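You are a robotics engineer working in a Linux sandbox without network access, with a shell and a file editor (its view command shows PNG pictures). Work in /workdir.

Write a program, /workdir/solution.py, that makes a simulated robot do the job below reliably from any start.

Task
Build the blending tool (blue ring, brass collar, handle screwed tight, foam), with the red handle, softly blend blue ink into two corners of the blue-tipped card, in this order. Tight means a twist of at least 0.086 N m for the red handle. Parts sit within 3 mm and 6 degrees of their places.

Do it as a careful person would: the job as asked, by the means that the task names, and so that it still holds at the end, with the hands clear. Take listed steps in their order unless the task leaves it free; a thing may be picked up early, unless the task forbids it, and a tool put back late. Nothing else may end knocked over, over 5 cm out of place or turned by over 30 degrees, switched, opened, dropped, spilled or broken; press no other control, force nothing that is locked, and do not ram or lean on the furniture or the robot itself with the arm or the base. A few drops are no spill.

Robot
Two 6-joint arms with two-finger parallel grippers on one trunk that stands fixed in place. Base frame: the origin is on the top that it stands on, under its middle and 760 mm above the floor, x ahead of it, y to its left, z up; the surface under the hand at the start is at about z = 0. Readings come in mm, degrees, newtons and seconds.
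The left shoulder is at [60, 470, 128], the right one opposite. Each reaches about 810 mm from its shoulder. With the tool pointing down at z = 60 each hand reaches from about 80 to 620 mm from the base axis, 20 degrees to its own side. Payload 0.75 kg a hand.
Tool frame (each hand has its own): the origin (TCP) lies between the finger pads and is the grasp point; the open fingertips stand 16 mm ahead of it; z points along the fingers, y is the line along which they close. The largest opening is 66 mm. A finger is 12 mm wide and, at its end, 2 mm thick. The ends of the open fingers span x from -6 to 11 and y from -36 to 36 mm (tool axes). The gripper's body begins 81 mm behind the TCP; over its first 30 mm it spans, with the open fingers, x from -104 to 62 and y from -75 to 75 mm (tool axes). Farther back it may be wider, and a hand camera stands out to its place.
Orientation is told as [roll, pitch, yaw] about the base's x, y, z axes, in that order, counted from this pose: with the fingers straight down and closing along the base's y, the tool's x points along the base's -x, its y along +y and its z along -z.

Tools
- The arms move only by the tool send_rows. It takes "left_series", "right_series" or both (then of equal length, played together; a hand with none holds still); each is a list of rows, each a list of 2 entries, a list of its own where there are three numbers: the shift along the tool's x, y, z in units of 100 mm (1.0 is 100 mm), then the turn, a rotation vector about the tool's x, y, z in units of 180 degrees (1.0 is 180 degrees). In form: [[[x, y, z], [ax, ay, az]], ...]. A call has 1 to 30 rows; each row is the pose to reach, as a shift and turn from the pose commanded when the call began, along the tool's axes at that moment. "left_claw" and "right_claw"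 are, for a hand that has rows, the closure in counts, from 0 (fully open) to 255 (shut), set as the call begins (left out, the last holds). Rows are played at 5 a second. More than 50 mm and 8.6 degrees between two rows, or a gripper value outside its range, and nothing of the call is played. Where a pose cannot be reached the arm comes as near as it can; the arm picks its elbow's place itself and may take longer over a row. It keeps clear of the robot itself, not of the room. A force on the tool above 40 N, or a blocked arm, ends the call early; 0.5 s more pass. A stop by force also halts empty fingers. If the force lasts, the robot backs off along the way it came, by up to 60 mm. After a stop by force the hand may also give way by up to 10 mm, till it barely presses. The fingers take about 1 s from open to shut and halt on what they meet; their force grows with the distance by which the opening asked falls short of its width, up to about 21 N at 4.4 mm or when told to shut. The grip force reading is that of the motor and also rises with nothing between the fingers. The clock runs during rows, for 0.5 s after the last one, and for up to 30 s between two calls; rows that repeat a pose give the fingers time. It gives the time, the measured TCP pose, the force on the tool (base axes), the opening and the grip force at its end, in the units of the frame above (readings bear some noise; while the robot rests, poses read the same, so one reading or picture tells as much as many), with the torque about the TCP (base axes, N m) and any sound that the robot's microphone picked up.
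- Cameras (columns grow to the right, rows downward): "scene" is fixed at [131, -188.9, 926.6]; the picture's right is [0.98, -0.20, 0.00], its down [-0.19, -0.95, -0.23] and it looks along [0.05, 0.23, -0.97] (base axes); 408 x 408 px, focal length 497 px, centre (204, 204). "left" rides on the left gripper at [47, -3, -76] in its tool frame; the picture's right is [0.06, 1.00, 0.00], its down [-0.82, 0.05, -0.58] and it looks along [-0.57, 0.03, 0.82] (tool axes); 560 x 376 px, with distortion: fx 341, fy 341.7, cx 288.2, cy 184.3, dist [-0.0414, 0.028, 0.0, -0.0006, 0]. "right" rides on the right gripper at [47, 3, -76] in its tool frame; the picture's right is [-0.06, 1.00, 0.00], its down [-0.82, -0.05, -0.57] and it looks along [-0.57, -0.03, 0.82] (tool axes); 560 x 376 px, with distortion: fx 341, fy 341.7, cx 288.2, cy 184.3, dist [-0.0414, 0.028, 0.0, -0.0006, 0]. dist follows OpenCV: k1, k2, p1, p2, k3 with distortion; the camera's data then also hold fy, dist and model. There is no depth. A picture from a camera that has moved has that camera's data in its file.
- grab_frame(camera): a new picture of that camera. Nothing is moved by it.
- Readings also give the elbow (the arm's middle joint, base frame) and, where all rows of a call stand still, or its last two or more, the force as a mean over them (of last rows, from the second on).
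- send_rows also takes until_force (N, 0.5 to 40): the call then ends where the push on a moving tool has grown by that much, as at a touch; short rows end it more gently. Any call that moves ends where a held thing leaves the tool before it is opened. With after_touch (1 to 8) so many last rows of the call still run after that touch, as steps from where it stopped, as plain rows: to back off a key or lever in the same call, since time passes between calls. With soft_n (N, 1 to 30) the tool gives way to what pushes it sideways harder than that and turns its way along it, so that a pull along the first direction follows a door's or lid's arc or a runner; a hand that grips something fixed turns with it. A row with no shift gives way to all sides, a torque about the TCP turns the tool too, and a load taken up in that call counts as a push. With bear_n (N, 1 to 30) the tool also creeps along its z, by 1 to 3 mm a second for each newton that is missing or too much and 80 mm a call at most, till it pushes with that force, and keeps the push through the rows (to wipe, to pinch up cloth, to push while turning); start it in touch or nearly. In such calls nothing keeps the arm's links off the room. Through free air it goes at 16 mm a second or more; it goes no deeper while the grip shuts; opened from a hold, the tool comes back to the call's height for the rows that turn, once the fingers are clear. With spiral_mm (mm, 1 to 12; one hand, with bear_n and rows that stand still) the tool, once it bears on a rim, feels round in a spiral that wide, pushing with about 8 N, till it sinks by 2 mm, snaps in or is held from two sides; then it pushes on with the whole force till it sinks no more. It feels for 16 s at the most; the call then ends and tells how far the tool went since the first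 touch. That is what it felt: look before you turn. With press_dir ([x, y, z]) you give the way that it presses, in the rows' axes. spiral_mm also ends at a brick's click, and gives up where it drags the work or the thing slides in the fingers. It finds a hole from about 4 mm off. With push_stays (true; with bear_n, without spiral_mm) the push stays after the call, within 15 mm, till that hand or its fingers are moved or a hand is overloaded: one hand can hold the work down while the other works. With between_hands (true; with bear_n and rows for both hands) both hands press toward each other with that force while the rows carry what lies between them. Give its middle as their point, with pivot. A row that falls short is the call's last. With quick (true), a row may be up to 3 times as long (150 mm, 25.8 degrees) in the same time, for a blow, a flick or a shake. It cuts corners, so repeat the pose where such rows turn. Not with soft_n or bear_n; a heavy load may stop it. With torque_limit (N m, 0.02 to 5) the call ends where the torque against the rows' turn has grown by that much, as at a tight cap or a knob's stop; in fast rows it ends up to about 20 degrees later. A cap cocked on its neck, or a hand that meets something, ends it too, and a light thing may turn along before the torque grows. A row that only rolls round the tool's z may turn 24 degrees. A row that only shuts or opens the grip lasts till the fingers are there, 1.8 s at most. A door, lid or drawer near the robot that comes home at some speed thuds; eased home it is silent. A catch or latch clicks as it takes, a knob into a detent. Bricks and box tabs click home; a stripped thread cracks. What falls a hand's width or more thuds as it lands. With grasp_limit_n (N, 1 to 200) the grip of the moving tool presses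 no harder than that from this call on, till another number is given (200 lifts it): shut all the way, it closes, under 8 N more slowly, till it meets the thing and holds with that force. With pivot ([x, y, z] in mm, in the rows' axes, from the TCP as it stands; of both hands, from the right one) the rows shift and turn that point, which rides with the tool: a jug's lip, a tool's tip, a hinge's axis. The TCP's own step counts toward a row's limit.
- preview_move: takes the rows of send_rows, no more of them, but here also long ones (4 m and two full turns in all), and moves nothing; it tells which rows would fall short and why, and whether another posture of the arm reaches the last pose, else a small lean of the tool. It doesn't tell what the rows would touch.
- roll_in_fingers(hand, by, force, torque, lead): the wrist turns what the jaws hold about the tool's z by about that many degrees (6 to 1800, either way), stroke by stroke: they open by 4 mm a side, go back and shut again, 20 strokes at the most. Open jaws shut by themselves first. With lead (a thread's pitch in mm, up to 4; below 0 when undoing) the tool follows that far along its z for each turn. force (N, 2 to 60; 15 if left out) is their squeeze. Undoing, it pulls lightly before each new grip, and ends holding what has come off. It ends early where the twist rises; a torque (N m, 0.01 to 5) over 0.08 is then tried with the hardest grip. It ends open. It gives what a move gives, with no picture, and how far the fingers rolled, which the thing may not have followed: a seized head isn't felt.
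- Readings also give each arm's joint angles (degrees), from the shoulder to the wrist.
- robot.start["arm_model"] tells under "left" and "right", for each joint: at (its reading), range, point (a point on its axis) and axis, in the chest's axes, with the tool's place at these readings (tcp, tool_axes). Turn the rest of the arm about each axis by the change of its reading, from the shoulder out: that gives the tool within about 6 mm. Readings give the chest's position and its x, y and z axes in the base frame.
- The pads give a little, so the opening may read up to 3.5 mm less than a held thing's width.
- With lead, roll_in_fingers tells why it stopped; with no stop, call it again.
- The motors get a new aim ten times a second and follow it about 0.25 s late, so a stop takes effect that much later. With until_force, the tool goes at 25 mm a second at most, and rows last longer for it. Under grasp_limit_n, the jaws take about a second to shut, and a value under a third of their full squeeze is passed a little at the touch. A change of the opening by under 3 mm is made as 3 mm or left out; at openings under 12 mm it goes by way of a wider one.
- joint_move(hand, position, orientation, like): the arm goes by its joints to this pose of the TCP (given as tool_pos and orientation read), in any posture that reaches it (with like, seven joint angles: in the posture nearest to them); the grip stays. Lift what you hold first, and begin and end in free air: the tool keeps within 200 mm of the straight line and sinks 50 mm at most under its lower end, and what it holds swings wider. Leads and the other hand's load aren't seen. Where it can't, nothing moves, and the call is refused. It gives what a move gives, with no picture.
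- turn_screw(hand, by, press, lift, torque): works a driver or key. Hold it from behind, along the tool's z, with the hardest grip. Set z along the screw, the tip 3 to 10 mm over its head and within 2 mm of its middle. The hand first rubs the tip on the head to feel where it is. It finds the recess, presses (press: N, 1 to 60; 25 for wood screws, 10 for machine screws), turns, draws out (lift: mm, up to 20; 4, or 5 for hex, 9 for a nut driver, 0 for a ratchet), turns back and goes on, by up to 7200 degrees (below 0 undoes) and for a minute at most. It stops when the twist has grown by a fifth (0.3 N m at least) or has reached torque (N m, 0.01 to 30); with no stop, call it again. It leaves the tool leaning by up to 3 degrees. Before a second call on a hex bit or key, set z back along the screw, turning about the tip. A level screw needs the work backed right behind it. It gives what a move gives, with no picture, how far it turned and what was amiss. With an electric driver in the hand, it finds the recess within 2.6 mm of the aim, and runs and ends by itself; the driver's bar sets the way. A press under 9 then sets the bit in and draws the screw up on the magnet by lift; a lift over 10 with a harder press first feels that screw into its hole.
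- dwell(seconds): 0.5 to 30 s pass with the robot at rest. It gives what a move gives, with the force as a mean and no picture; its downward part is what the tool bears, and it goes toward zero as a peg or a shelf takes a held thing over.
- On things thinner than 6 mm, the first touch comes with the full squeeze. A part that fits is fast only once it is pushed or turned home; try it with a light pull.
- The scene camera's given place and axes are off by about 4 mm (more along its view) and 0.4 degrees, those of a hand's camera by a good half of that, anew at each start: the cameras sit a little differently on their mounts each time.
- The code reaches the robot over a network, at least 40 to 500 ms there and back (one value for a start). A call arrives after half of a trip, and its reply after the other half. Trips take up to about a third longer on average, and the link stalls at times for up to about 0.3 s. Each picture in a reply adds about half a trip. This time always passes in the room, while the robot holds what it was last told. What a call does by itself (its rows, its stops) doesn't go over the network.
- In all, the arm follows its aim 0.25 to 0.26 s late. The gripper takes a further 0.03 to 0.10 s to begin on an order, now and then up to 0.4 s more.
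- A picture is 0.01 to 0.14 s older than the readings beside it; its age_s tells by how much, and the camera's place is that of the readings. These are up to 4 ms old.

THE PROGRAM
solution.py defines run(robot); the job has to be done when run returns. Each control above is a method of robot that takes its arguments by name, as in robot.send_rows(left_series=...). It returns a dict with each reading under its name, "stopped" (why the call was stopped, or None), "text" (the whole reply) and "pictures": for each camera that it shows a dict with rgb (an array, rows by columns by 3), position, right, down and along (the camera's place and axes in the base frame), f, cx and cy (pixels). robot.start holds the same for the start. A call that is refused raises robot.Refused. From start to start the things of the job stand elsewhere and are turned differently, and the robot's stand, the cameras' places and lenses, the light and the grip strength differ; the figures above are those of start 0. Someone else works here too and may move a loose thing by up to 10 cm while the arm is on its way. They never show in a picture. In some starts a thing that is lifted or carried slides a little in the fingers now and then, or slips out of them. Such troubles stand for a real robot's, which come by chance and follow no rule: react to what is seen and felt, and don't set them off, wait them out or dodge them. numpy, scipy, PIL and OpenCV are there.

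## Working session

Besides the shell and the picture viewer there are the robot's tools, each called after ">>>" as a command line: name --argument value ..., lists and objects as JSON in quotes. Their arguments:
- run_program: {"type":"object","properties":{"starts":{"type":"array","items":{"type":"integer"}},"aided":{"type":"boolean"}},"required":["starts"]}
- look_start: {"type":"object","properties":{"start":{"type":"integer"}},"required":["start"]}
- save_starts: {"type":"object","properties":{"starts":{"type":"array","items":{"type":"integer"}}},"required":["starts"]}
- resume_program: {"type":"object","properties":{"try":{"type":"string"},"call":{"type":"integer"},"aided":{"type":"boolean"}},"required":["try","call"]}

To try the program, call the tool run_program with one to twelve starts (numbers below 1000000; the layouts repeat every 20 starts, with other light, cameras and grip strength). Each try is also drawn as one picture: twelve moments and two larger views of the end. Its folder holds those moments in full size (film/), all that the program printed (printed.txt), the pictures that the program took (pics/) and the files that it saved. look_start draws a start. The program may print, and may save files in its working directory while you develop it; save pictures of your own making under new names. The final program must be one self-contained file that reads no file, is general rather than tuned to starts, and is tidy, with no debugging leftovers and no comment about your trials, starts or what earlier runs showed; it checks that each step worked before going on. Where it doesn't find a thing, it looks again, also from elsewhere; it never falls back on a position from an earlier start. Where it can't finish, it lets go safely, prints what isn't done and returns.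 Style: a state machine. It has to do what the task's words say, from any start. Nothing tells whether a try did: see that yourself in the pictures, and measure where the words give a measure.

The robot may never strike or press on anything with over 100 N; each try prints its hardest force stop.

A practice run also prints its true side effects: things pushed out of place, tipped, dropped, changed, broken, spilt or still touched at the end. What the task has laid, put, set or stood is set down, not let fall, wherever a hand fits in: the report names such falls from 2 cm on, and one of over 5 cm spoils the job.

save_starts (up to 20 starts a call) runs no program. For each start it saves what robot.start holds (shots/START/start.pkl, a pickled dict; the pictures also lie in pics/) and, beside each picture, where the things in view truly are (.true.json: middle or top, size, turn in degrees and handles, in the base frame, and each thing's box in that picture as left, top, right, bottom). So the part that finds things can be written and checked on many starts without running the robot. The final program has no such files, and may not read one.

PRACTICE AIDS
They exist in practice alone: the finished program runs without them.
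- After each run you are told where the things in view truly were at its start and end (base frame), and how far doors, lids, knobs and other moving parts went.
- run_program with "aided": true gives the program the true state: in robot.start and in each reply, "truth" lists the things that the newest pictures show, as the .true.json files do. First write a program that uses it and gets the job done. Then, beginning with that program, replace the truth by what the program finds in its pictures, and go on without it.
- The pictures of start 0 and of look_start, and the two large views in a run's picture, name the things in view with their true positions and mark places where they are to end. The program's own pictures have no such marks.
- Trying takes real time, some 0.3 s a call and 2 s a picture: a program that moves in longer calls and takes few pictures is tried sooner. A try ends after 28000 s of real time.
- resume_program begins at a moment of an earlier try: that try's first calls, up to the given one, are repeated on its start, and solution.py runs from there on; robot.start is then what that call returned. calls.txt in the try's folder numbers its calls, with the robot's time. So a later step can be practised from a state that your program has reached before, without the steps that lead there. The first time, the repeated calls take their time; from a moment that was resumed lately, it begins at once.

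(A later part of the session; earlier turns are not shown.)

>>> run_program --starts '[24,31,36,37]' --aided true

```text
start 24: the program ran to its end; ended at 155 s after 75 calls; force stops 0; side effects: none; picture: runs/040_start24/film.png
truly, at the start (base frame, mm): wooden head middle [300.0, -142.0, 22.0], turned -148.0 degrees; blue ring middle [216.0, -159.0, 4.0], turned 146.0 degrees; brass collar middle [356.0, -286.0, 4.0], turned 115.0 degrees; fresh foam disc middle [287.0, -238.0, 12.0], turned -91.0 degrees; red handle middle [184.0, -278.0, 9.0], turned -176.0 degrees; white card with a blue corner middle [289.0, 77.0, 1.0], its own corners [[220.0, 131.0, 0.0], [219.0, 23.0, 0.0], [359.0, 22.0, 0.0], [359.0, 130.0, 0.0]], 100% lying open; rubber roller middle [334.0, -370.0, 16.0], turned to 1.8 degrees (shut 0.0, open 360.0); heat tool switch middle [355.0, -486.0, 55.0], turned to -12.0 degrees (shut -12.0, open 12.0); white gift tag blank middle [435.0, 430.0, 1.0], its own corners [[396.0, 461.0, 0.0], [390.0, 408.0, 0.0], [475.0, 399.0, 0.0], [480.0, 452.0, 0.0]], 100% lying open; kraft gift tag blank middle [432.0, 520.0, 1.0], its own corners [[387.0, 543.0, 0.0], [392.0, 489.0, 0.0], [477.0, 497.0, 0.0], [472.0, 550.0, 0.0]], 100% lying open; ink roller middle [267.0, -370.0, 7.0], turned -90.0 degrees; craft heat tool middle [296.0, -485.0, 25.0], turned -90.0 degrees; blending parts board middle [260.0, -264.0, 9.0], turned 89.0 degrees; blank white card middle [275.0, 425.0, 1.0], its own corners [[203.0, 475.0, 0.0], [208.0, 367.0, 0.0], [348.0, 375.0, 0.0], [342.0, 483.0, 0.0]], 100% lying open; cream card middle [270.0, 565.0, 1.0], its own corners [[202.0, 621.0, 0.0], [198.0, 513.0, 0.0], [338.0, 509.0, 0.0],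 [342.0, 616.0, 0.0]], 100% lying open; spare blending tool middle [585.0, 400.0, 36.0], turned -90.0 degrees
truly, at the end (base frame, mm): wooden head middle [300.0, -142.0, 22.0], turned -148.0 degrees; blue ring middle [216.0, -159.0, 4.0], turned 146.0 degrees; brass collar middle [356.0, -286.0, 4.0], turned 115.0 degrees; fresh foam disc middle [287.0, -238.0, 12.0], turned -91.0 degrees; red handle middle [184.0, -278.0, 9.0], turned -176.0 degrees; white card with a blue corner middle [289.0, 77.0, 1.0], its own corners [[220.0, 131.0, 0.0], [219.0, 23.0, 0.0], [359.0, 22.0, 0.0], [359.0, 130.0, 0.0]], 100% lying open; blank white card middle [275.0, 425.0, 1.0], its own corners [[203.0, 475.0, 0.0], [208.0, 367.0, 0.0], [348.0, 375.0, 0.0], [342.0, 483.0, 0.0]], 100% lying open; heat tool switch middle [355.0, -486.0, 55.0], turned to -12.0 degrees (shut -12.0, open 12.0); blue ink pad lid middle [297.0, 264.0, 7.0], turned -63.0 degrees; craft heat tool middle [296.0, -485.0, 25.0], turned -90.0 degrees; white gift tag blank middle [435.0, 430.0, 1.0], its own corners [[396.0, 461.0, 0.0], [390.0, 408.0, 0.0], [475.0, 399.0, 0.0], [480.0, 452.0, 0.0]], 100% lying open; cream card middle [270.0, 565.0, 1.0], its own corners [[202.0, 621.0, 0.0], [198.0, 513.0, 0.0], [338.0, 509.0, 0.0], [342.0, 616.0, 0.0]], 100% lying open; embosser lever middle [267.0, -690.0, 115.0], turned to -0.0 degrees (shut 0.0, open 33.0); rubber roller middle [334.0, -370.0, 16.0], turned to 1.8 degrees (shut 0.0, open 360.0); kraft gift tag blank middle [432.0, 520.0, 1.0], its own corners [[387.0, 543.0, 0.0], [392.0, 489.0, 0.0], [477.0, 497.0, 0.0], [472.0, 550.0, 0.0]], 100% lying open; blue ink pad middle [208.0, 219.0, 8.0], turned -58.0 degrees
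truly, parts that move: rubber roller turns from 0 (shut) to 360 (open) degrees: 1.8 at the start, 1.8 to 1.8 on the way, 1.8 at the end; heat tool switch turns from -12 (shut) to 12 (open) degrees: -12 at the start, -12 to -12 on the way, -12 at the end; embosser lever turns from 0 (shut) to 33 (open) degrees: -0 at the start, -0 to -0 on the way, -0 at the end
right 111111111111 7s [ 0.    0.   -1.84] [ 0.    0.32 -0.   -0.01 -0.14 -0.12 -2.73  2.62 -3.86]
left 11111111111 8s [-0.   -0.    0.89] [ 0.11 -0.3   0.   -0.01  0.18 -0.16  3.1  -1.04  1.69]
join True [ 1.03 -0.56  0.4 ] [-1.03  0.56 -2.09]

start 31: the program ran to its end; ended at 157 s after 75 calls; force stops 0; side effects: none; picture: runs/040_start31/film.png
truly, at the start (base frame, mm): wooden head middle [367.0, -35.0, 22.0], turned -168.0 degrees; blue ring middle [195.0, -125.0, 10.0], turned -139.0 degrees; brass collar middle [267.0, -160.0, 9.0], turned 155.0 degrees; fresh foam disc middle [282.0, -72.0, 12.0], turned -90.0 degrees; red handle middle [281.0, 11.0, 9.0], turned 125.0 degrees; white card with a blue corner middle [289.0, 227.0, 1.0], its own corners [[220.0, 281.0, 0.0], [219.0, 173.0, 0.0], [359.0, 172.0, 0.0], [359.0, 280.0, 0.0]], 100% lying open; blue foam pad middle [342.0, 149.0, 19.0], turned -84.0 degrees; blending tool for blue ink middle [303.0, 144.0, 13.0], turned -84.0 degrees; rubber roller middle [335.0, -220.0, 16.0], turned to 1.8 degrees (shut 0.0, open 360.0); heat tool switch middle [355.0, -336.0, 55.0], turned to -12.0 degrees (shut -12.0, open 12.0); ink roller middle [267.0, -220.0, 7.0], turned -90.0 degrees; craft heat tool middle [296.0, -335.0, 25.0], turned -90.0 degrees; black ink pad lid middle [504.0, 85.0, 12.0], turned -106.0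 degrees; black ink pad middle [504.0, 85.0, 8.0], turned -106.0 degrees; blending parts board middle [256.0, -98.0, 9.0], turned 90.0 degrees; rubber stamp middle [505.0, -50.0, 12.0], turned -76.0 degrees
truly, at the end (base frame, mm): wooden head middle [367.0, -35.0, 22.0], turned -168.0 degrees; blue ring middle [195.0, -125.0, 10.0], turned -139.0 degrees; brass collar middle [249.0, -186.0, 4.0], turned -149.0 degrees; fresh foam disc middle [282.0, -72.0, 12.0], turned -90.0 degrees; red handle middle [281.0, 11.0, 9.0], turned 125.0 degrees; white card with a blue corner middle [289.0, 227.0, 1.0], its own corners [[220.0, 281.0, 0.0], [219.0, 173.0, 0.0], [359.0, 172.0, 0.0], [359.0, 280.0, 0.0]], 100% lying open; embosser lever middle [268.0, -540.0, 115.0], turned to -0.0 degrees (shut 0.0, open 33.0); blue ink pad middle [270.0, 358.0, 8.0], turned -56.0 degrees; blue ink pad lid middle [357.0, 406.0, 7.0], turned -62.0 degrees; embosser die middle [310.0, -540.0, 23.0], slid to -0.0 (shut 0.0, open 8.0); heat tool switch middle [355.0, -336.0, 55.0], turned to -12.0 degrees (shut -12.0, open 12.0); seal embosser middle [287.0, -540.0, 43.0], turned -90.0 degrees; craft heat tool middle [296.0, -335.0, 25.0], turned -90.0 degrees; red ink pad lid middle [500.0, 455.0, 12.0], turned -79.0 degrees; red ink pad middle [500.0, 455.0, 8.0], turned -79.0 degrees; yellow ink pad lid middle [504.0, 332.0, 12.0], turned -97.0 degrees
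truly, parts that move: rubber roller turns from 0 (shut) to 360 (open) degrees: 1.8 at the start, 1.8 to 1.8 on the way, 1.8 at the end; heat tool switch turns from -12 (shut) to 12 (open) degrees: -12 at the start, -12 to -12 on the way, -12 at the end; mister trigger turns from 0 (shut) to 22 (open) degrees: -0 at the start, -0 to -0 on the way, -0 at the end; embosser lever turns from 0 (shut) to 33 (open) degrees: -0 at the start, -0 to -0 on the way, -0 at the end; embosser die slides from 0 (shut) to 8 (open) mm: -0 at the start, -0 to -0 on the way, -0 at the end
right 111111111111 7s [ 0.    0.   -2.22] [ 0.06  0.01  0.    0.    0.13 -0.18 -4.17 -0.21 -2.23]
left 11111111111 8s [0.  0.  0.1] [ 0.16 -0.01  0.01 -0.03  0.02 -0.22  0.93  1.76 -0.9 ]
join True [ 4.81 -1.68 -0.21] [-4.81  1.68 -1.9 ]

start 36: the program ran to its end; ended at 174 s after 75 calls; force stops 0; side effects: none; picture: runs/040_start36/film.png
truly, at the start (base frame, mm): wooden head middle [176.0, -42.0, 22.0], turned -136.0 degrees; blue ring middle [338.0, -121.0, 4.0], turned -27.0 degrees; brass collar middle [240.0, -219.0, 9.0], turned 7.0 degrees; fresh foam disc middle [241.0, -128.0, 12.0], turned -83.0 degrees; red handle middle [262.0, -66.0, 9.0], turned -84.0 degrees; white card with a blue corner middle [289.0, 177.0, 1.0], its own corners [[220.0, 231.0, 0.0], [219.0, 123.0, 0.0], [359.0, 122.0, 0.0], [359.0, 230.0, 0.0]], 100% lying open; heat tool switch middle [355.0, -386.0, 55.0], turned to -12.0 degrees (shut -12.0, open 12.0); blue foam pad middle [342.0, 99.0, 19.0], turned -84.0 degrees; blending tool for blue ink middle [303.0, 94.0, 13.0], turned -84.0 degrees; craft heat tool middle [296.0, -385.0, 25.0], turned -90.0 degrees; black ink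 pad lid middle [504.0, 35.0, 12.0], turned -106.0 degrees; black ink pad middle [504.0, 35.0, 8.0], turned -106.0 degrees; rubber roller middle [335.0, -270.0, 16.0], turned to 1.8 degrees (shut 0.0, open 360.0); teal ink pad lid middle [500.0, 160.0, 12.0], turned -87.0 degrees; craft heat tool cord middle [521.0, -447.0, 8.0]; teal ink pad middle [500.0, 160.0, 8.0], turned -87.0 degrees
truly, at the end (base frame, mm): wooden head middle [176.0, -42.0, 22.0], turned -136.0 degrees; blue ring middle [338.0, -121.0, 4.0], turned -27.0 degrees; brass collar middle [240.0, -219.0, 9.0], turned 7.0 degrees; fresh foam disc middle [241.0, -128.0, 12.0], turned -83.0 degrees; red handle middle [262.0, -66.0, 9.0], turned -84.0 degrees; white card with a blue corner middle [289.0, 177.0, 1.0], its own corners [[220.0, 231.0, 0.0], [219.0, 123.0, 0.0], [359.0, 122.0, 0.0], [359.0, 230.0, 0.0]], 100% lying open; embosser lever middle [267.0, -590.0, 115.0], turned to -0.0 degrees (shut 0.0, open 33.0); blue ink pad lid middle [293.0, 342.0, 7.0], turned -72.0 degrees; blue ink pad middle [198.0, 312.0, 8.0], turned -67.0 degrees; heat tool switch middle [355.0, -386.0, 55.0], turned to -12.0 degrees (shut -12.0, open 12.0); craft heat tool middle [296.0, -385.0, 25.0], turned -90.0 degrees; embosser die middle [310.0, -590.0, 23.0], slid to -0.0 (shut 0.0, open 8.0); seal embosser middle [287.0, -590.0, 43.0], turned -90.0 degrees; red ink pad lid middle [500.0, 405.0, 12.0], turned -79.0 degrees; red ink pad middle [500.0, 405.0, 8.0], turned -79.0 degrees; yellow ink pad lid middle [504.0, 282.0, 12.0], turned -97.0 degrees
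truly, parts that move: heat tool switch turns from -12 (shut) to 12 (open) degrees: -12 at the start, -12 to -12 on the way, -12 at the end; rubber roller turns from 0 (shut) to 360 (open) degrees: 1.8 at the start, 1.8 to 1.8 on the way, 1.8 at the end; embosser die slides from 0 (shut) to 8 (open) mm: -0 at the start, -0 to -0 on the way, -0 at the end; embosser lever turns from 0 (shut) to 33 (open) degrees: -0 at the start, -0 to -0 on the way, -0 at the end
right 111111111111 7s [ 0.    0.   -0.38] [-0.38 -0.28  0.    0.01  0.21  0.13 -2.7   1.02 -2.76]
left 11111111111 8s [0. 0. 0.] [-0.24 -0.37  0.   -0.    0.55 -0.01  1.44  0.3  -1.53]
join True [ 2.   -1.17 -0.41] [-2.    1.17 -0.36]

start 37: the program ran to its end; ended at 166 s after 75 calls; force stops 0; side effects: none; picture: runs/040_start37/film.png
truly, at the start (base frame, mm): wooden head middle [235.0, -60.0, 22.0], turned 86.0 degrees; blue ring middle [319.0, -74.0, 4.0], turned 119.0 degrees; brass collar middle [294.0, -215.0, 9.0], turned 98.0 degrees; fresh foam disc middle [258.0, -135.0, 12.0], turned -91.0 degrees; red handle middle [349.0, -167.0, 9.0], turned 44.0 degrees; white card with a blue corner middle [289.0, 177.0, 1.0], its own corners [[220.0, 231.0, 0.0], [219.0, 123.0, 0.0], [359.0, 122.0, 0.0], [359.0, 230.0, 0.0]], 100% lying open; heat tool switch middle [355.0, -386.0, 55.0], turned to -12.0 degrees (shut -12.0, open 12.0); craft heat tool middle [296.0, -385.0, 25.0], turned -90.0 degrees; blue ink pad lid middle [378.0, 378.0, 7.0], turned -64.0 degrees; white gift tag blank middle [435.0, 530.0, 1.0], its own corners [[396.0, 561.0, 0.0], [390.0, 508.0, 0.0], [475.0, 499.0, 0.0], [480.0, 552.0, 0.0]], 100% lying open; red ink pad lid middle [500.0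, 405.0, 12.0], turned -79.0 degrees; red ink pad middle [500.0, 405.0, 8.0], turned -79.0 degrees; seal embosser middle [287.0, -590.0, 43.0], turned -90.0 degrees; blank white card middle [275.0, 525.0, 1.0], its own corners [[203.0, 575.0, 0.0], [208.0, 467.0, 0.0], [348.0, 475.0, 0.0], [342.0, 583.0, 0.0]], 100% lying open; craft heat tool cord middle [521.0, -447.0, 8.0]; kraft gift tag blank middle [432.0, 620.0, 1.0], its own corners [[387.0, 643.0, 0.0], [392.0, 589.0, 0.0], [477.0, 597.0, 0.0], [472.0, 650.0, 0.0]], 100% lying open
truly, at the end (base frame, mm): wooden head middle [235.0, -60.0, 22.0], turned 86.0 degrees; blue ring middle [319.0, -74.0, 4.0], turned 119.0 degrees; brass collar middle [294.0, -215.0, 9.0], turned 98.0 degrees; fresh foam disc middle [258.0, -135.0, 12.0], turned -91.0 degrees; red handle middle [349.0, -167.0, 9.0], turned 44.0 degrees; white card with a blue corner middle [289.0, 177.0, 1.0], its own corners [[220.0, 231.0, 0.0], [219.0, 123.0, 0.0], [359.0, 122.0, 0.0], [359.0, 230.0, 0.0]], 100% lying open; embosser lever middle [267.0, -590.0, 115.0], turned to -0.0 degrees (shut 0.0, open 33.0); blue ink pad middle [289.0, 335.0, 8.0], turned -59.0 degrees; blue ink pad lid middle [378.0, 378.0, 7.0], turned -64.0 degrees; blank white card middle [275.0, 525.0, 1.0], its own corners [[203.0, 575.0, 0.0], [208.0, 467.0, 0.0], [348.0, 475.0, 0.0], [342.0, 583.0, 0.0]], 100% lying open; heat tool switch middle [355.0, -386.0, 55.0], turned to -12.0 degrees (shut -12.0, open 12.0); craft heat tool middle [296.0, -385.0, 25.0], turned -90.0 degrees; embosser die middle [310.0, -590.0, 23.0], slid to -0.0 (shut 0.0, open 8.0); seal embosser middle [287.0, -590.0, 43.0], turned -90.0 degrees; white gift tag blank middle [435.0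, 530.0, 1.0], its own corners [[396.0, 561.0, 0.0], [390.0, 508.0, 0.0], [475.0, 499.0, 0.0], [480.0, 552.0, 0.0]], 100% lying open; red ink pad lid middle [500.0, 405.0, 12.0], turned -79.0 degrees
truly, parts that move: heat tool switch turns from -12 (shut) to 12 (open) degrees: -12 at the start, -12 to -12 on the way, -12 at the end; rubber roller turns from 0 (shut) to 360 (open) degrees: 1.8 at the start, 1.8 to 1.8 on the way, 1.8 at the end; embosser lever turns from 0 (shut) to 33 (open) degrees: -0 at the start, -0 to -0 on the way, -0 at the end; embosser die slides from 0 (shut) to 8 (open) mm: -0 at the start, -0 to -0 on the way, -0 at the end
right 111111111111 7s [ 0.    0.   -0.76] [ 0.17 -0.36  0.    0.    0.24  0.19  3.02 -0.25  2.18]
left 11111111111 8s [-0.  -0.  -1.6] [-0.16  0.47  0.   -0.01 -0.1  -0.8   2.25  0.53  0.71]
join True [-1.16  1.52 -1.38] [ 1.16 -1.52 -0.89]
```

```bash
cd /workdir && ls && ls src dev runs | head -150 && wc -l src/*.py dev/*.py
```

```text
dev
pics
runs
shots
solution.py
src
start0
tmp
dev:
base.py
c1.py
cam.py
ck.py
e1.py
e10.py
e11.py
e12.py
e13.py
e14.py
e15.py
e16.py
e17.py
e18.py
e19.py
e2.py
e20.py
e21.py
e22.py
e23.py
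e24.py
e25.py
e26.py
e3.py
e4.py
e5.py
e6.py
e7.py
e8.py
e9.py
ebase.py
k.py
kin.py
mont.py
rec.py
reg.py
s.py
viz.py

runs:
002_start18
003_start0
004_start0
004_start6
005_start4
006_start0
007_start0
008_start0
009_start0
010_start0
011_start0
012_start0
013_start0
014_start0
015_start0
016_start0
017_start0
018_start0
019_start0
020_start0
021_start0
022_start0
023_start0
024_start0
025_start0
026_start0
027_start0
028_start0
029_start0
030_start0
031_start0
032_start0
033_start0
034_start0
035_start0
036_start0
037_start0
038_start24
038_start31
039_start24
039_start31
040_start24
040_start31
040_start36
040_start37

src:
10_geom.py
20_arm.py
25_body.py
30_calib.py
40_fit.py
45_parts.py
   119 src/10_geom.py
   216 src/20_arm.py
    31 src/25_body.py
   221 src/30_calib.py
   175 src/40_fit.py
     9 src/45_parts.py
    30 dev/base.py
    25 dev/c1.py
    23 dev/cam.py
    42 dev/ck.py
    16 dev/e1.py
    12 dev/e10.py
    13 dev/e11.py
    23 dev/e12.py
    29 dev/e13.py
    17 dev/e14.py
    22 dev/e15.py
    32 dev/e16.py
    40 dev/e17.py
    26 dev/e18.py
    38 dev/e19.py
    44 dev/e2.py
    32 dev/e20.py
    41 dev/e21.py
    39 dev/e22.py
    45 dev/e23.py
    46 dev/e24.py
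    49 dev/e25.py
    41 dev/e26.py
    45 dev/e3.py
    32 dev/e4.py
    25 dev/e5.py
    20 dev/e6.py
    15 dev/e7.py
    14 dev/e8.py
    17 dev/e9.py
    82 dev/ebase.py
   163 dev/k.py
    30 dev/kin.py
    16 dev/mont.py
    19 dev/rec.py
    80 dev/reg.py
   929 dev/s.py
    28 dev/viz.py
  3011 total
```

```bash
cd /workdir && cat src/10_geom.py src/20_arm.py src/25_body.py
```

```text
import math

import cv2
import numpy as np
from scipy.spatial.transform import Rotation

UP = np.array([0.0, 0.0, 1.0])
TOOL_DOWN = np.diag([-1.0, 1.0, -1.0])


class Trouble(Exception):
    """A step did not work; the state machine decides what comes next."""


# ---------------------------------------------------------------- geometry

def unit(v):
    v = np.asarray(v, float)
    return v / np.linalg.norm(v)


def norm(v):
    return float(np.linalg.norm(v))


def turn(w):
    """Rotation matrix of a rotation vector (radians)."""
    return cv2.Rodrigues(np.asarray(w, float))[0]


def turn_of(R):
    """Rotation vector (radians) of a rotation matrix."""
    return Rotation.from_matrix(R).as_rotvec()


def nearest_rotation(M):
    u, _, v = np.linalg.svd(np.asarray(M, float))
    return u @ v


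def heading(deg):
    return np.array([math.cos(math.radians(deg)), math.sin(math.radians(deg)), 0.0])


def bearing(v):
    return math.degrees(math.atan2(v[1], v[0]))


def angle_between(a, b):
    return math.degrees(math.acos(np.clip(unit(a) @ unit(b), -1, 1)))


def at_height(p, z):
    return np.array([p[0], p[1], z], float)


def tool_pose(yaw, lean=0.0):
    """Fingers down, camera looking toward `yaw`; a positive lean lowers the camera's side."""
    return turn(UP * math.radians(yaw)) @ turn([0, -math.radians(lean), 0]) @ TOOL_DOWN


def read_rotation(angles):
    return Rotation.from_euler("xyz", angles, degrees=True).as_matrix() @ TOOL_DOWN


def picture_axes(picture):
    return nearest_rotation(np.array([picture["right"], picture["down"], picture["along"]]).T)


def blur(image, sigma):
    return cv2.GaussianBlur(image, (0, 0), sigma)


class Camera:
    """A picture together with the place and the axes (right, down, along) it was taken from."""

    def __init__(self, picture, p, R):
        self.picture, self.rgb, self.p, self.R = picture, picture["rgb"], p, R
        f = picture["f"]
        self.K = np.array([[f, 0, picture["cx"]], [0, picture.get("fy", f), picture["cy"]], [0, 0, 1.0]])
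        self.dist = np.array(picture.get("dist", np.zeros(5)), float)

    def project(self, points):
        X = (np.asarray(points, float) - self.p) @ self.R
        depth = np.maximum(X[..., 2], 1e-3)
        x, y = np.clip(X[..., 0] / depth, -2, 2), np.clip(X[..., 1] / depth, -2, 2)
        r = x * x + y * y
        k1, k2, p1, p2, k3 = self.dist
        gain = 1 + r * (k1 + r * (k2 + r * k3))
        u = x * gain + 2 * p1 * x * y + p2 * (r + 2 * x * x)
        v = y * gain + p1 * (r + 2 * y * y) + 2 * p2 * x * y
        return np.stack([self.K[0, 0] * u + self.K[0, 2], self.K[1, 1] * v + self.K[1, 2]], -1)

    def ray(self, uv):
        uv = np.asarray(uv, float)
        flat = cv2.undistortPoints(uv.reshape(-1, 1, 2), self.K, self.dist).reshape(-1, 2)
        return (np.c_[flat, np.ones(len(flat))] @ self.R.T).reshape(uv.shape[:-1] + (3,))

    def hit(self, uv, z):
        """Where the rays through these pixels meet the level z."""
        d = self.ray(uv)
        return self.p + d * ((z - self.p[2]) / np.minimum(d[..., 2], -1e-3))[..., None]

    def inside(self, uv, margin=0):
        h, w = self.rgb.shape[:2]
        u, v = uv[..., 0], uv[..., 1]
        return (u >= margin) & (u <= w - 1 - margin) & (v >= margin) & (v <= h - 1 - margin)

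    def scale(self, point):
        """Pixels to the millimetre at that point."""
        return self.K[0, 0] / max((point - self.p) @ self.R[:, 2], 1.0)


def sample(image, uv):
    uv = np.asarray(uv, np.float32)
    grid = uv.reshape(-1, uv.shape[-2], 2)
    out = cv2.remap(image, grid[..., 0], grid[..., 1], cv2.INTER_LINEAR, borderMode=cv2.BORDER_REPLICATE)
    return out.reshape(uv.shape[:-1] + image.shape[2:])


# ---------------------------------------------------------------- the arms

class Chain:
    """The nominal kinematics of one arm."""
    JOINTS = [0, 1, 3, 4, 5, 6]

    def __init__(self, start, hand):
        model, chest = start["arm_model"][hand], np.array(start["chest position"])
        self.home = np.radians(model["at"])[self.JOINTS]
        self.limits = np.radians(model["range"])[self.JOINTS]
        self.points = np.array(model["point"])[self.JOINTS] + chest
        self.axes = np.array([unit(model["axis"][j]) for j in self.JOINTS])
        self.tcp = np.array(model["tcp"]) + chest
        self.tool = nearest_rotation(np.array(model["tool_axes"]).T)

    def links(self, q):
        R, t, points, axes = np.eye(3), np.zeros(3), [], []
        for point, axis, angle in zip(self.points, self.axes, q - self.home):
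            points.append(R @ point + t)
            axes.append(R @ axis)
            step = turn(axis * angle)
            t, R = t + R @ (point - step @ point), R @ step
        return R @ self.tcp + t, R @ self.tool, np.array(points), np.array(axes)

    def forward(self, q):
        return self.links(q)[:2]

    def jacobian(self, q):
        p, _, points, axes = self.links(q)
        return np.vstack([np.cross(axes, p - points).T, axes.T])

    def inverse(self, p, R, q):
        """Joint angles for a pose, searched from q; None if it is not reached."""
        q = np.array(q, float)
        for _ in range(40):
            now, axes_now, points, axes = self.links(q)
            error = np.r_[p - now, 200 * turn_of(R @ axes_now.T)]
            if np.abs(error).max() < 0.005:
                return q
            J = np.vstack([np.cross(axes, now - points).T, 200 * axes.T])
            step = np.linalg.solve(J.T @ J + np.eye(6), J.T @ error)
            q += step * min(1.0, 0.3 / np.abs(step).max())
        return None


class Arm:
    """One arm, moved in true coordinates.

    `error` holds what the calibration found: the shift and turn of the arm's foot, the zero
    of each joint, and the shift and turn of the camera on its mount. Friction lets a joint
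    trail its aim, so the aim is set ahead by the lag that the joint showed in that direction.
    """
    PLAY = np.radians([0.15, 0.8, 0.35, 0.18, 0.2, 0.2])
    ERROR_SPREAD = np.r_[10, 10, 3, np.radians([0.5, 0.5, 0.5, 1, 1, 1.5, 3, 3, 4]),
                         2, 2, 2, np.radians([0.3, 0.3, 0.3])]

    def __init__(self, robot, hand):
        self.robot, self.hand = robot, hand
        self.side = 1 if hand == "left" else -1
        self.chain = Chain(robot.start, hand)
        self.shoulder = self.chain.points[1]
        self.error = np.zeros(18)
        self.q = self.chain.home.copy()
        self.read(robot.start)
        self.aim = self.q.copy()
        self.lag = np.array([-self.PLAY, self.PLAY])
        picture = robot.start["pictures"][hand]
        p, R = self.chain.forward(self.q)
        self.mount = R.T @ (picture["position"] - p), R.T @ picture_axes(picture)

    def read(self, reply):
        self.reply = reply
        rough = np.radians(reply[self.hand + "_joint angles"])[Chain.JOINTS]
        q = self.chain.inverse(np.array(reply[self.hand + "_tool_pos"]),
                               read_rotation(reply[self.hand + "_orientation"]), rough)
        self.q = rough if q is None or np.abs(q - rough).max() > 0.01 else q
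        self.width = reply[self.hand + "_width"]

    def snap(self):
        """A picture of the hand's camera; its place also tells where the joints have come to rest."""
        picture = self.robot.grab_frame(camera=self.hand)["pictures"][self.hand]
        R = picture_axes(picture) @ self.mount[1].T
        q = self.chain.inverse(picture["position"] - R @ self.mount[0], R, self.q)
        self.q = self.q if q is None else q
        return picture

    def pose(self, q=None, error=None):
        """The true place and axes of the tool."""
        error = self.error if error is None else error
        p, R = self.chain.forward((self.q if q is None else q) + error[6:12])
        foot, lean = self.chain.points[0], turn(error[3:6])
        return lean @ (p - foot) + foot + error[:3], lean @ R

    def camera_pose(self, q, error=None):
        error = self.error if error is None else error
        p, R = self.pose(q, error)
        return p + R @ (self.mount[0] + error[12:15]), R @ turn(error[15:]) @ self.mount[1]

    def solve(self, p, R, near):
        """Joint readings at which the tool truly has that pose, or None."""
        foot, lean = self.chain.points[0], turn(self.error[3:6])
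        q = self.chain.inverse(lean.T @ (p - foot - self.error[:3]) + foot, lean.T @ R, near + self.error[6:12])
        return None if q is None else q - self.error[6:12]

    def leeway(self, q):
        """Degrees from the nearest joint limit; a stretched elbow counts as one."""
        limits = self.chain.limits
        return math.degrees(min((q - limits[:, 0]).min(), (limits[:, 1] - q).min(), q[2] - math.radians(14)))

    def posture(self, p, R):
        """The joint readings for a pose with the elbow up and the wrist unflipped, or None."""
        away = at_height(p - 200 * R[:, 2] - self.shoulder, 0)
        swing = math.radians(bearing(away)) * self.chain.axes[0][2]
        q = np.array([swing, 0.0, math.radians(90), 0.0, math.radians(90), 0.0])
        _, upright, _, axes = self.chain.links(q)
        tipped = turn(np.cross(upright[:, 2], R[:, 2])) @ upright
        q[5] = turn_of(R @ tipped.T) @ axes[5]
        q = self.solve(p, R, q)
        if q is None:
            return None
        q[5] = (q[5] + math.pi) % (2 * math.pi) - math.pi
        return q if self.leeway(q) > 3 and q[4] > math.radians(8) else None

    def line(self, p, R, step=30.0, degrees=7.0, start=None):
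        """Joint waypoints along a straight line to a pose; the wrist rolls the way its range allows."""
        q = self.q if start is None else start
        p0, R0 = self.pose(q)
        goal = self.posture(p, R)
        if goal is None:
            raise Trouble(f"the {self.hand} hand cannot reach {np.round(p)}")
        roll = goal[5] - q[5]
        unrolled = self.pose(goal - np.eye(6)[5] * roll)[1]
        w = turn_of(unrolled @ R0.T)
        spin = turn_of(unrolled.T @ self.pose(goal - np.eye(6)[5] * roll + np.eye(6)[5] * 0.1)[1]) * 10 * roll
        total = max(norm(w + R0 @ spin), norm(w + R @ spin))
        n = max(1, math.ceil(max(norm(p - p0) / step, math.degrees(total) / degrees)))
        path = []
        for k in range(1, n + 1):
            q = self.solve(p0 + (p - p0) * k / n, turn(w * k / n) @ R0 @ turn(spin * k / n), q)
            if q is None or self.leeway(q) < 1.5:
                raise Trouble(f"the {self.hand} hand has no way to {np.round(p)}")
            path.append(q)
        return path

    def send(self, aims, rest=3, **options):
        """Play joint aims as rows, splitting steps that are too long for one row."""
        fine, last = [], self.aim
        for aim in aims:
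            (p0, R0), (p1, R1) = self.chain.forward(last), self.chain.forward(aim)
            swing = max(norm(turn_of(R0.T @ R1)), abs(aim[5] - last[5]) - np.abs(aim - last)[:5].sum())
            n = math.ceil(max(norm(p1 - p0) / 46, math.degrees(swing) / 8.2, 1))
            fine += [last + (aim - last) * k / n for k in range(1, n + 1)]
            last = aim
        fine += [last] * rest
        for first in range(0, len(fine), 20):
            p0, R0 = self.chain.forward(self.aim)
            poses = [self.chain.forward(aim) for aim in fine[first:first + 20]]
            rows = [[(R0.T @ (p - p0) / 100).tolist(), (turn_of(R0.T @ R) / math.pi).tolist()] for p, R in poses]
            self.read(self.robot.send_rows(**{self.hand + "_series": rows}, **options))
            self.aim = fine[first:first + 20][-1].copy()
            if self.reply["stopped"]:
                self.aim = self.q.copy()
                raise Trouble(f"the {self.hand} hand was stopped: {self.reply['stopped']}")

    def follow(self, path, free=True, rest=3):
        """Run along joint waypoints, leading each joint by its lag."""
        aims, last, lead, way = [], self.q, self.aim - self.q, np.zeros(6)
        for q in path:
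            step = q - last
            way = np.where(np.abs(step) > 3e-4, np.sign(step), way)
            lead = np.where(way > 0, self.lag[1], np.where(way < 0, self.lag[0], lead))
            aims.append(q + lead)
            last = q
        before = self.q
        self.send(aims, rest)
        if free:
            self.learn_lag(way, self.q - before)

    def learn_lag(self, way, moved):
        seen = self.aim - self.q
        for j in np.nonzero((way != 0) & (np.abs(moved) > 0.002))[0]:
            k = int(way[j] > 0)
            change = np.clip(seen[j] - self.lag[k, j], -0.01, 0.01)
            self.lag[k, j] += 0.4 * change
            self.lag[1 - k, j] += 0.1 * change

    def move(self, p, R, step=30.0, degrees=7.0):
        self.follow(self.line(np.asarray(p, float), R, step, degrees))

    def miss(self, p, R, point=np.zeros(3)):
        """By how much a point of the tool misses its goal: sideways, in height, and in degrees."""
        now, axes = self.pose()
        d = now + axes @ point - p - R @ point
        return norm(d[:2]), d[2], math.degrees(norm(turn_of(axes @ R.T)))

    def settle(self, p, R, side=0.5, height=1.0, point=np.zeros(3), tries=10):
        """Nudge the joints till the tool's point is within these millimetres of its goal."""
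        goal = self.solve(np.asarray(p, float), R, self.q)
        for _ in range(tries):
            lateral, vertical, degrees = self.miss(p, R, point)
            if goal is None or (lateral <= side and abs(vertical) <= height and degrees < 1.0):
                break
            want = goal - self.q
            lever = np.maximum(np.linalg.norm(self.chain.jacobian(self.q)[:3], axis=0), 30)
            act = np.abs(want) * lever > 0.4 * side
            lead = self.aim - self.q
            middle, half = self.lag.mean(0), 0.4 * (self.lag[1] - self.lag[0])
            lead = np.where(want > 0, np.maximum(lead, middle + half), np.minimum(lead, middle - half))
            self.send([np.where(act, goal + lead, self.aim)])
        lateral, vertical, _ = self.miss(p, R, point)
        return lateral <= side and abs(vertical) <= height

    def claw(self, counts, rest=4, **options):
        self.send([self.aim], rest, **{self.hand + "_claw": int(counts)}, **options)



# ---------------------------------------------------------------- the room that a hand takes up

def hand_boxes(width):
    """The hand as boxes in its tool frame: lowest and highest x, y, z of each."""
    w = width / 2
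    boxes = [((-38, -77, -112), (28, 77, -75)), ((28, -22, -112), (64, 22, -70)),
             ((-120, -30, -145), (-38, 30, -92)), ((-38, -38, -215), (38, 38, -112))]
    for z0, z1, x0, x1, thick in ((8, 16, -5, 10, 4), (-8, 8, -12, 13, 11), (-24, -8, -19, 17, 20),
                                  (-40, -24, -26, 20, 28), (-75, -40, -36, 26, 40)):
        boxes += [((x0, w, z0), (x1, w + thick, z1)), ((x0, -w - thick, z0), (x1, -w, z1))]
    return np.array(boxes, float)


def hand_points(width, pitch=12.0):
    """Points all over the boxes of the hand."""
    points = []
    for low, high in hand_boxes(width):
        ticks = [np.linspace(a, b, 1 + math.ceil((b - a) / pitch)) for a, b in zip(low, high)]
        grid = np.stack(np.meshgrid(*ticks), -1).reshape(-1, 3)
        points.append(grid[((grid == low) | (grid == high)).any(1)])
    return np.concatenate(points)


def hand_gap(pose, width, other_pose, other_width):
    """The distance between two hands."""
    (p, R), (other_p, other_R) = pose, other_pose
    points = ((p + hand_points(width) @ R.T - other_p) @ other_R)[:, None]
    boxes = hand_boxes(other_width)
    return float(np.linalg.norm(np.maximum(np.maximum(boxes[:, 0] - points, points - boxes[:, 1]), 0), axis=-1).min())
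```

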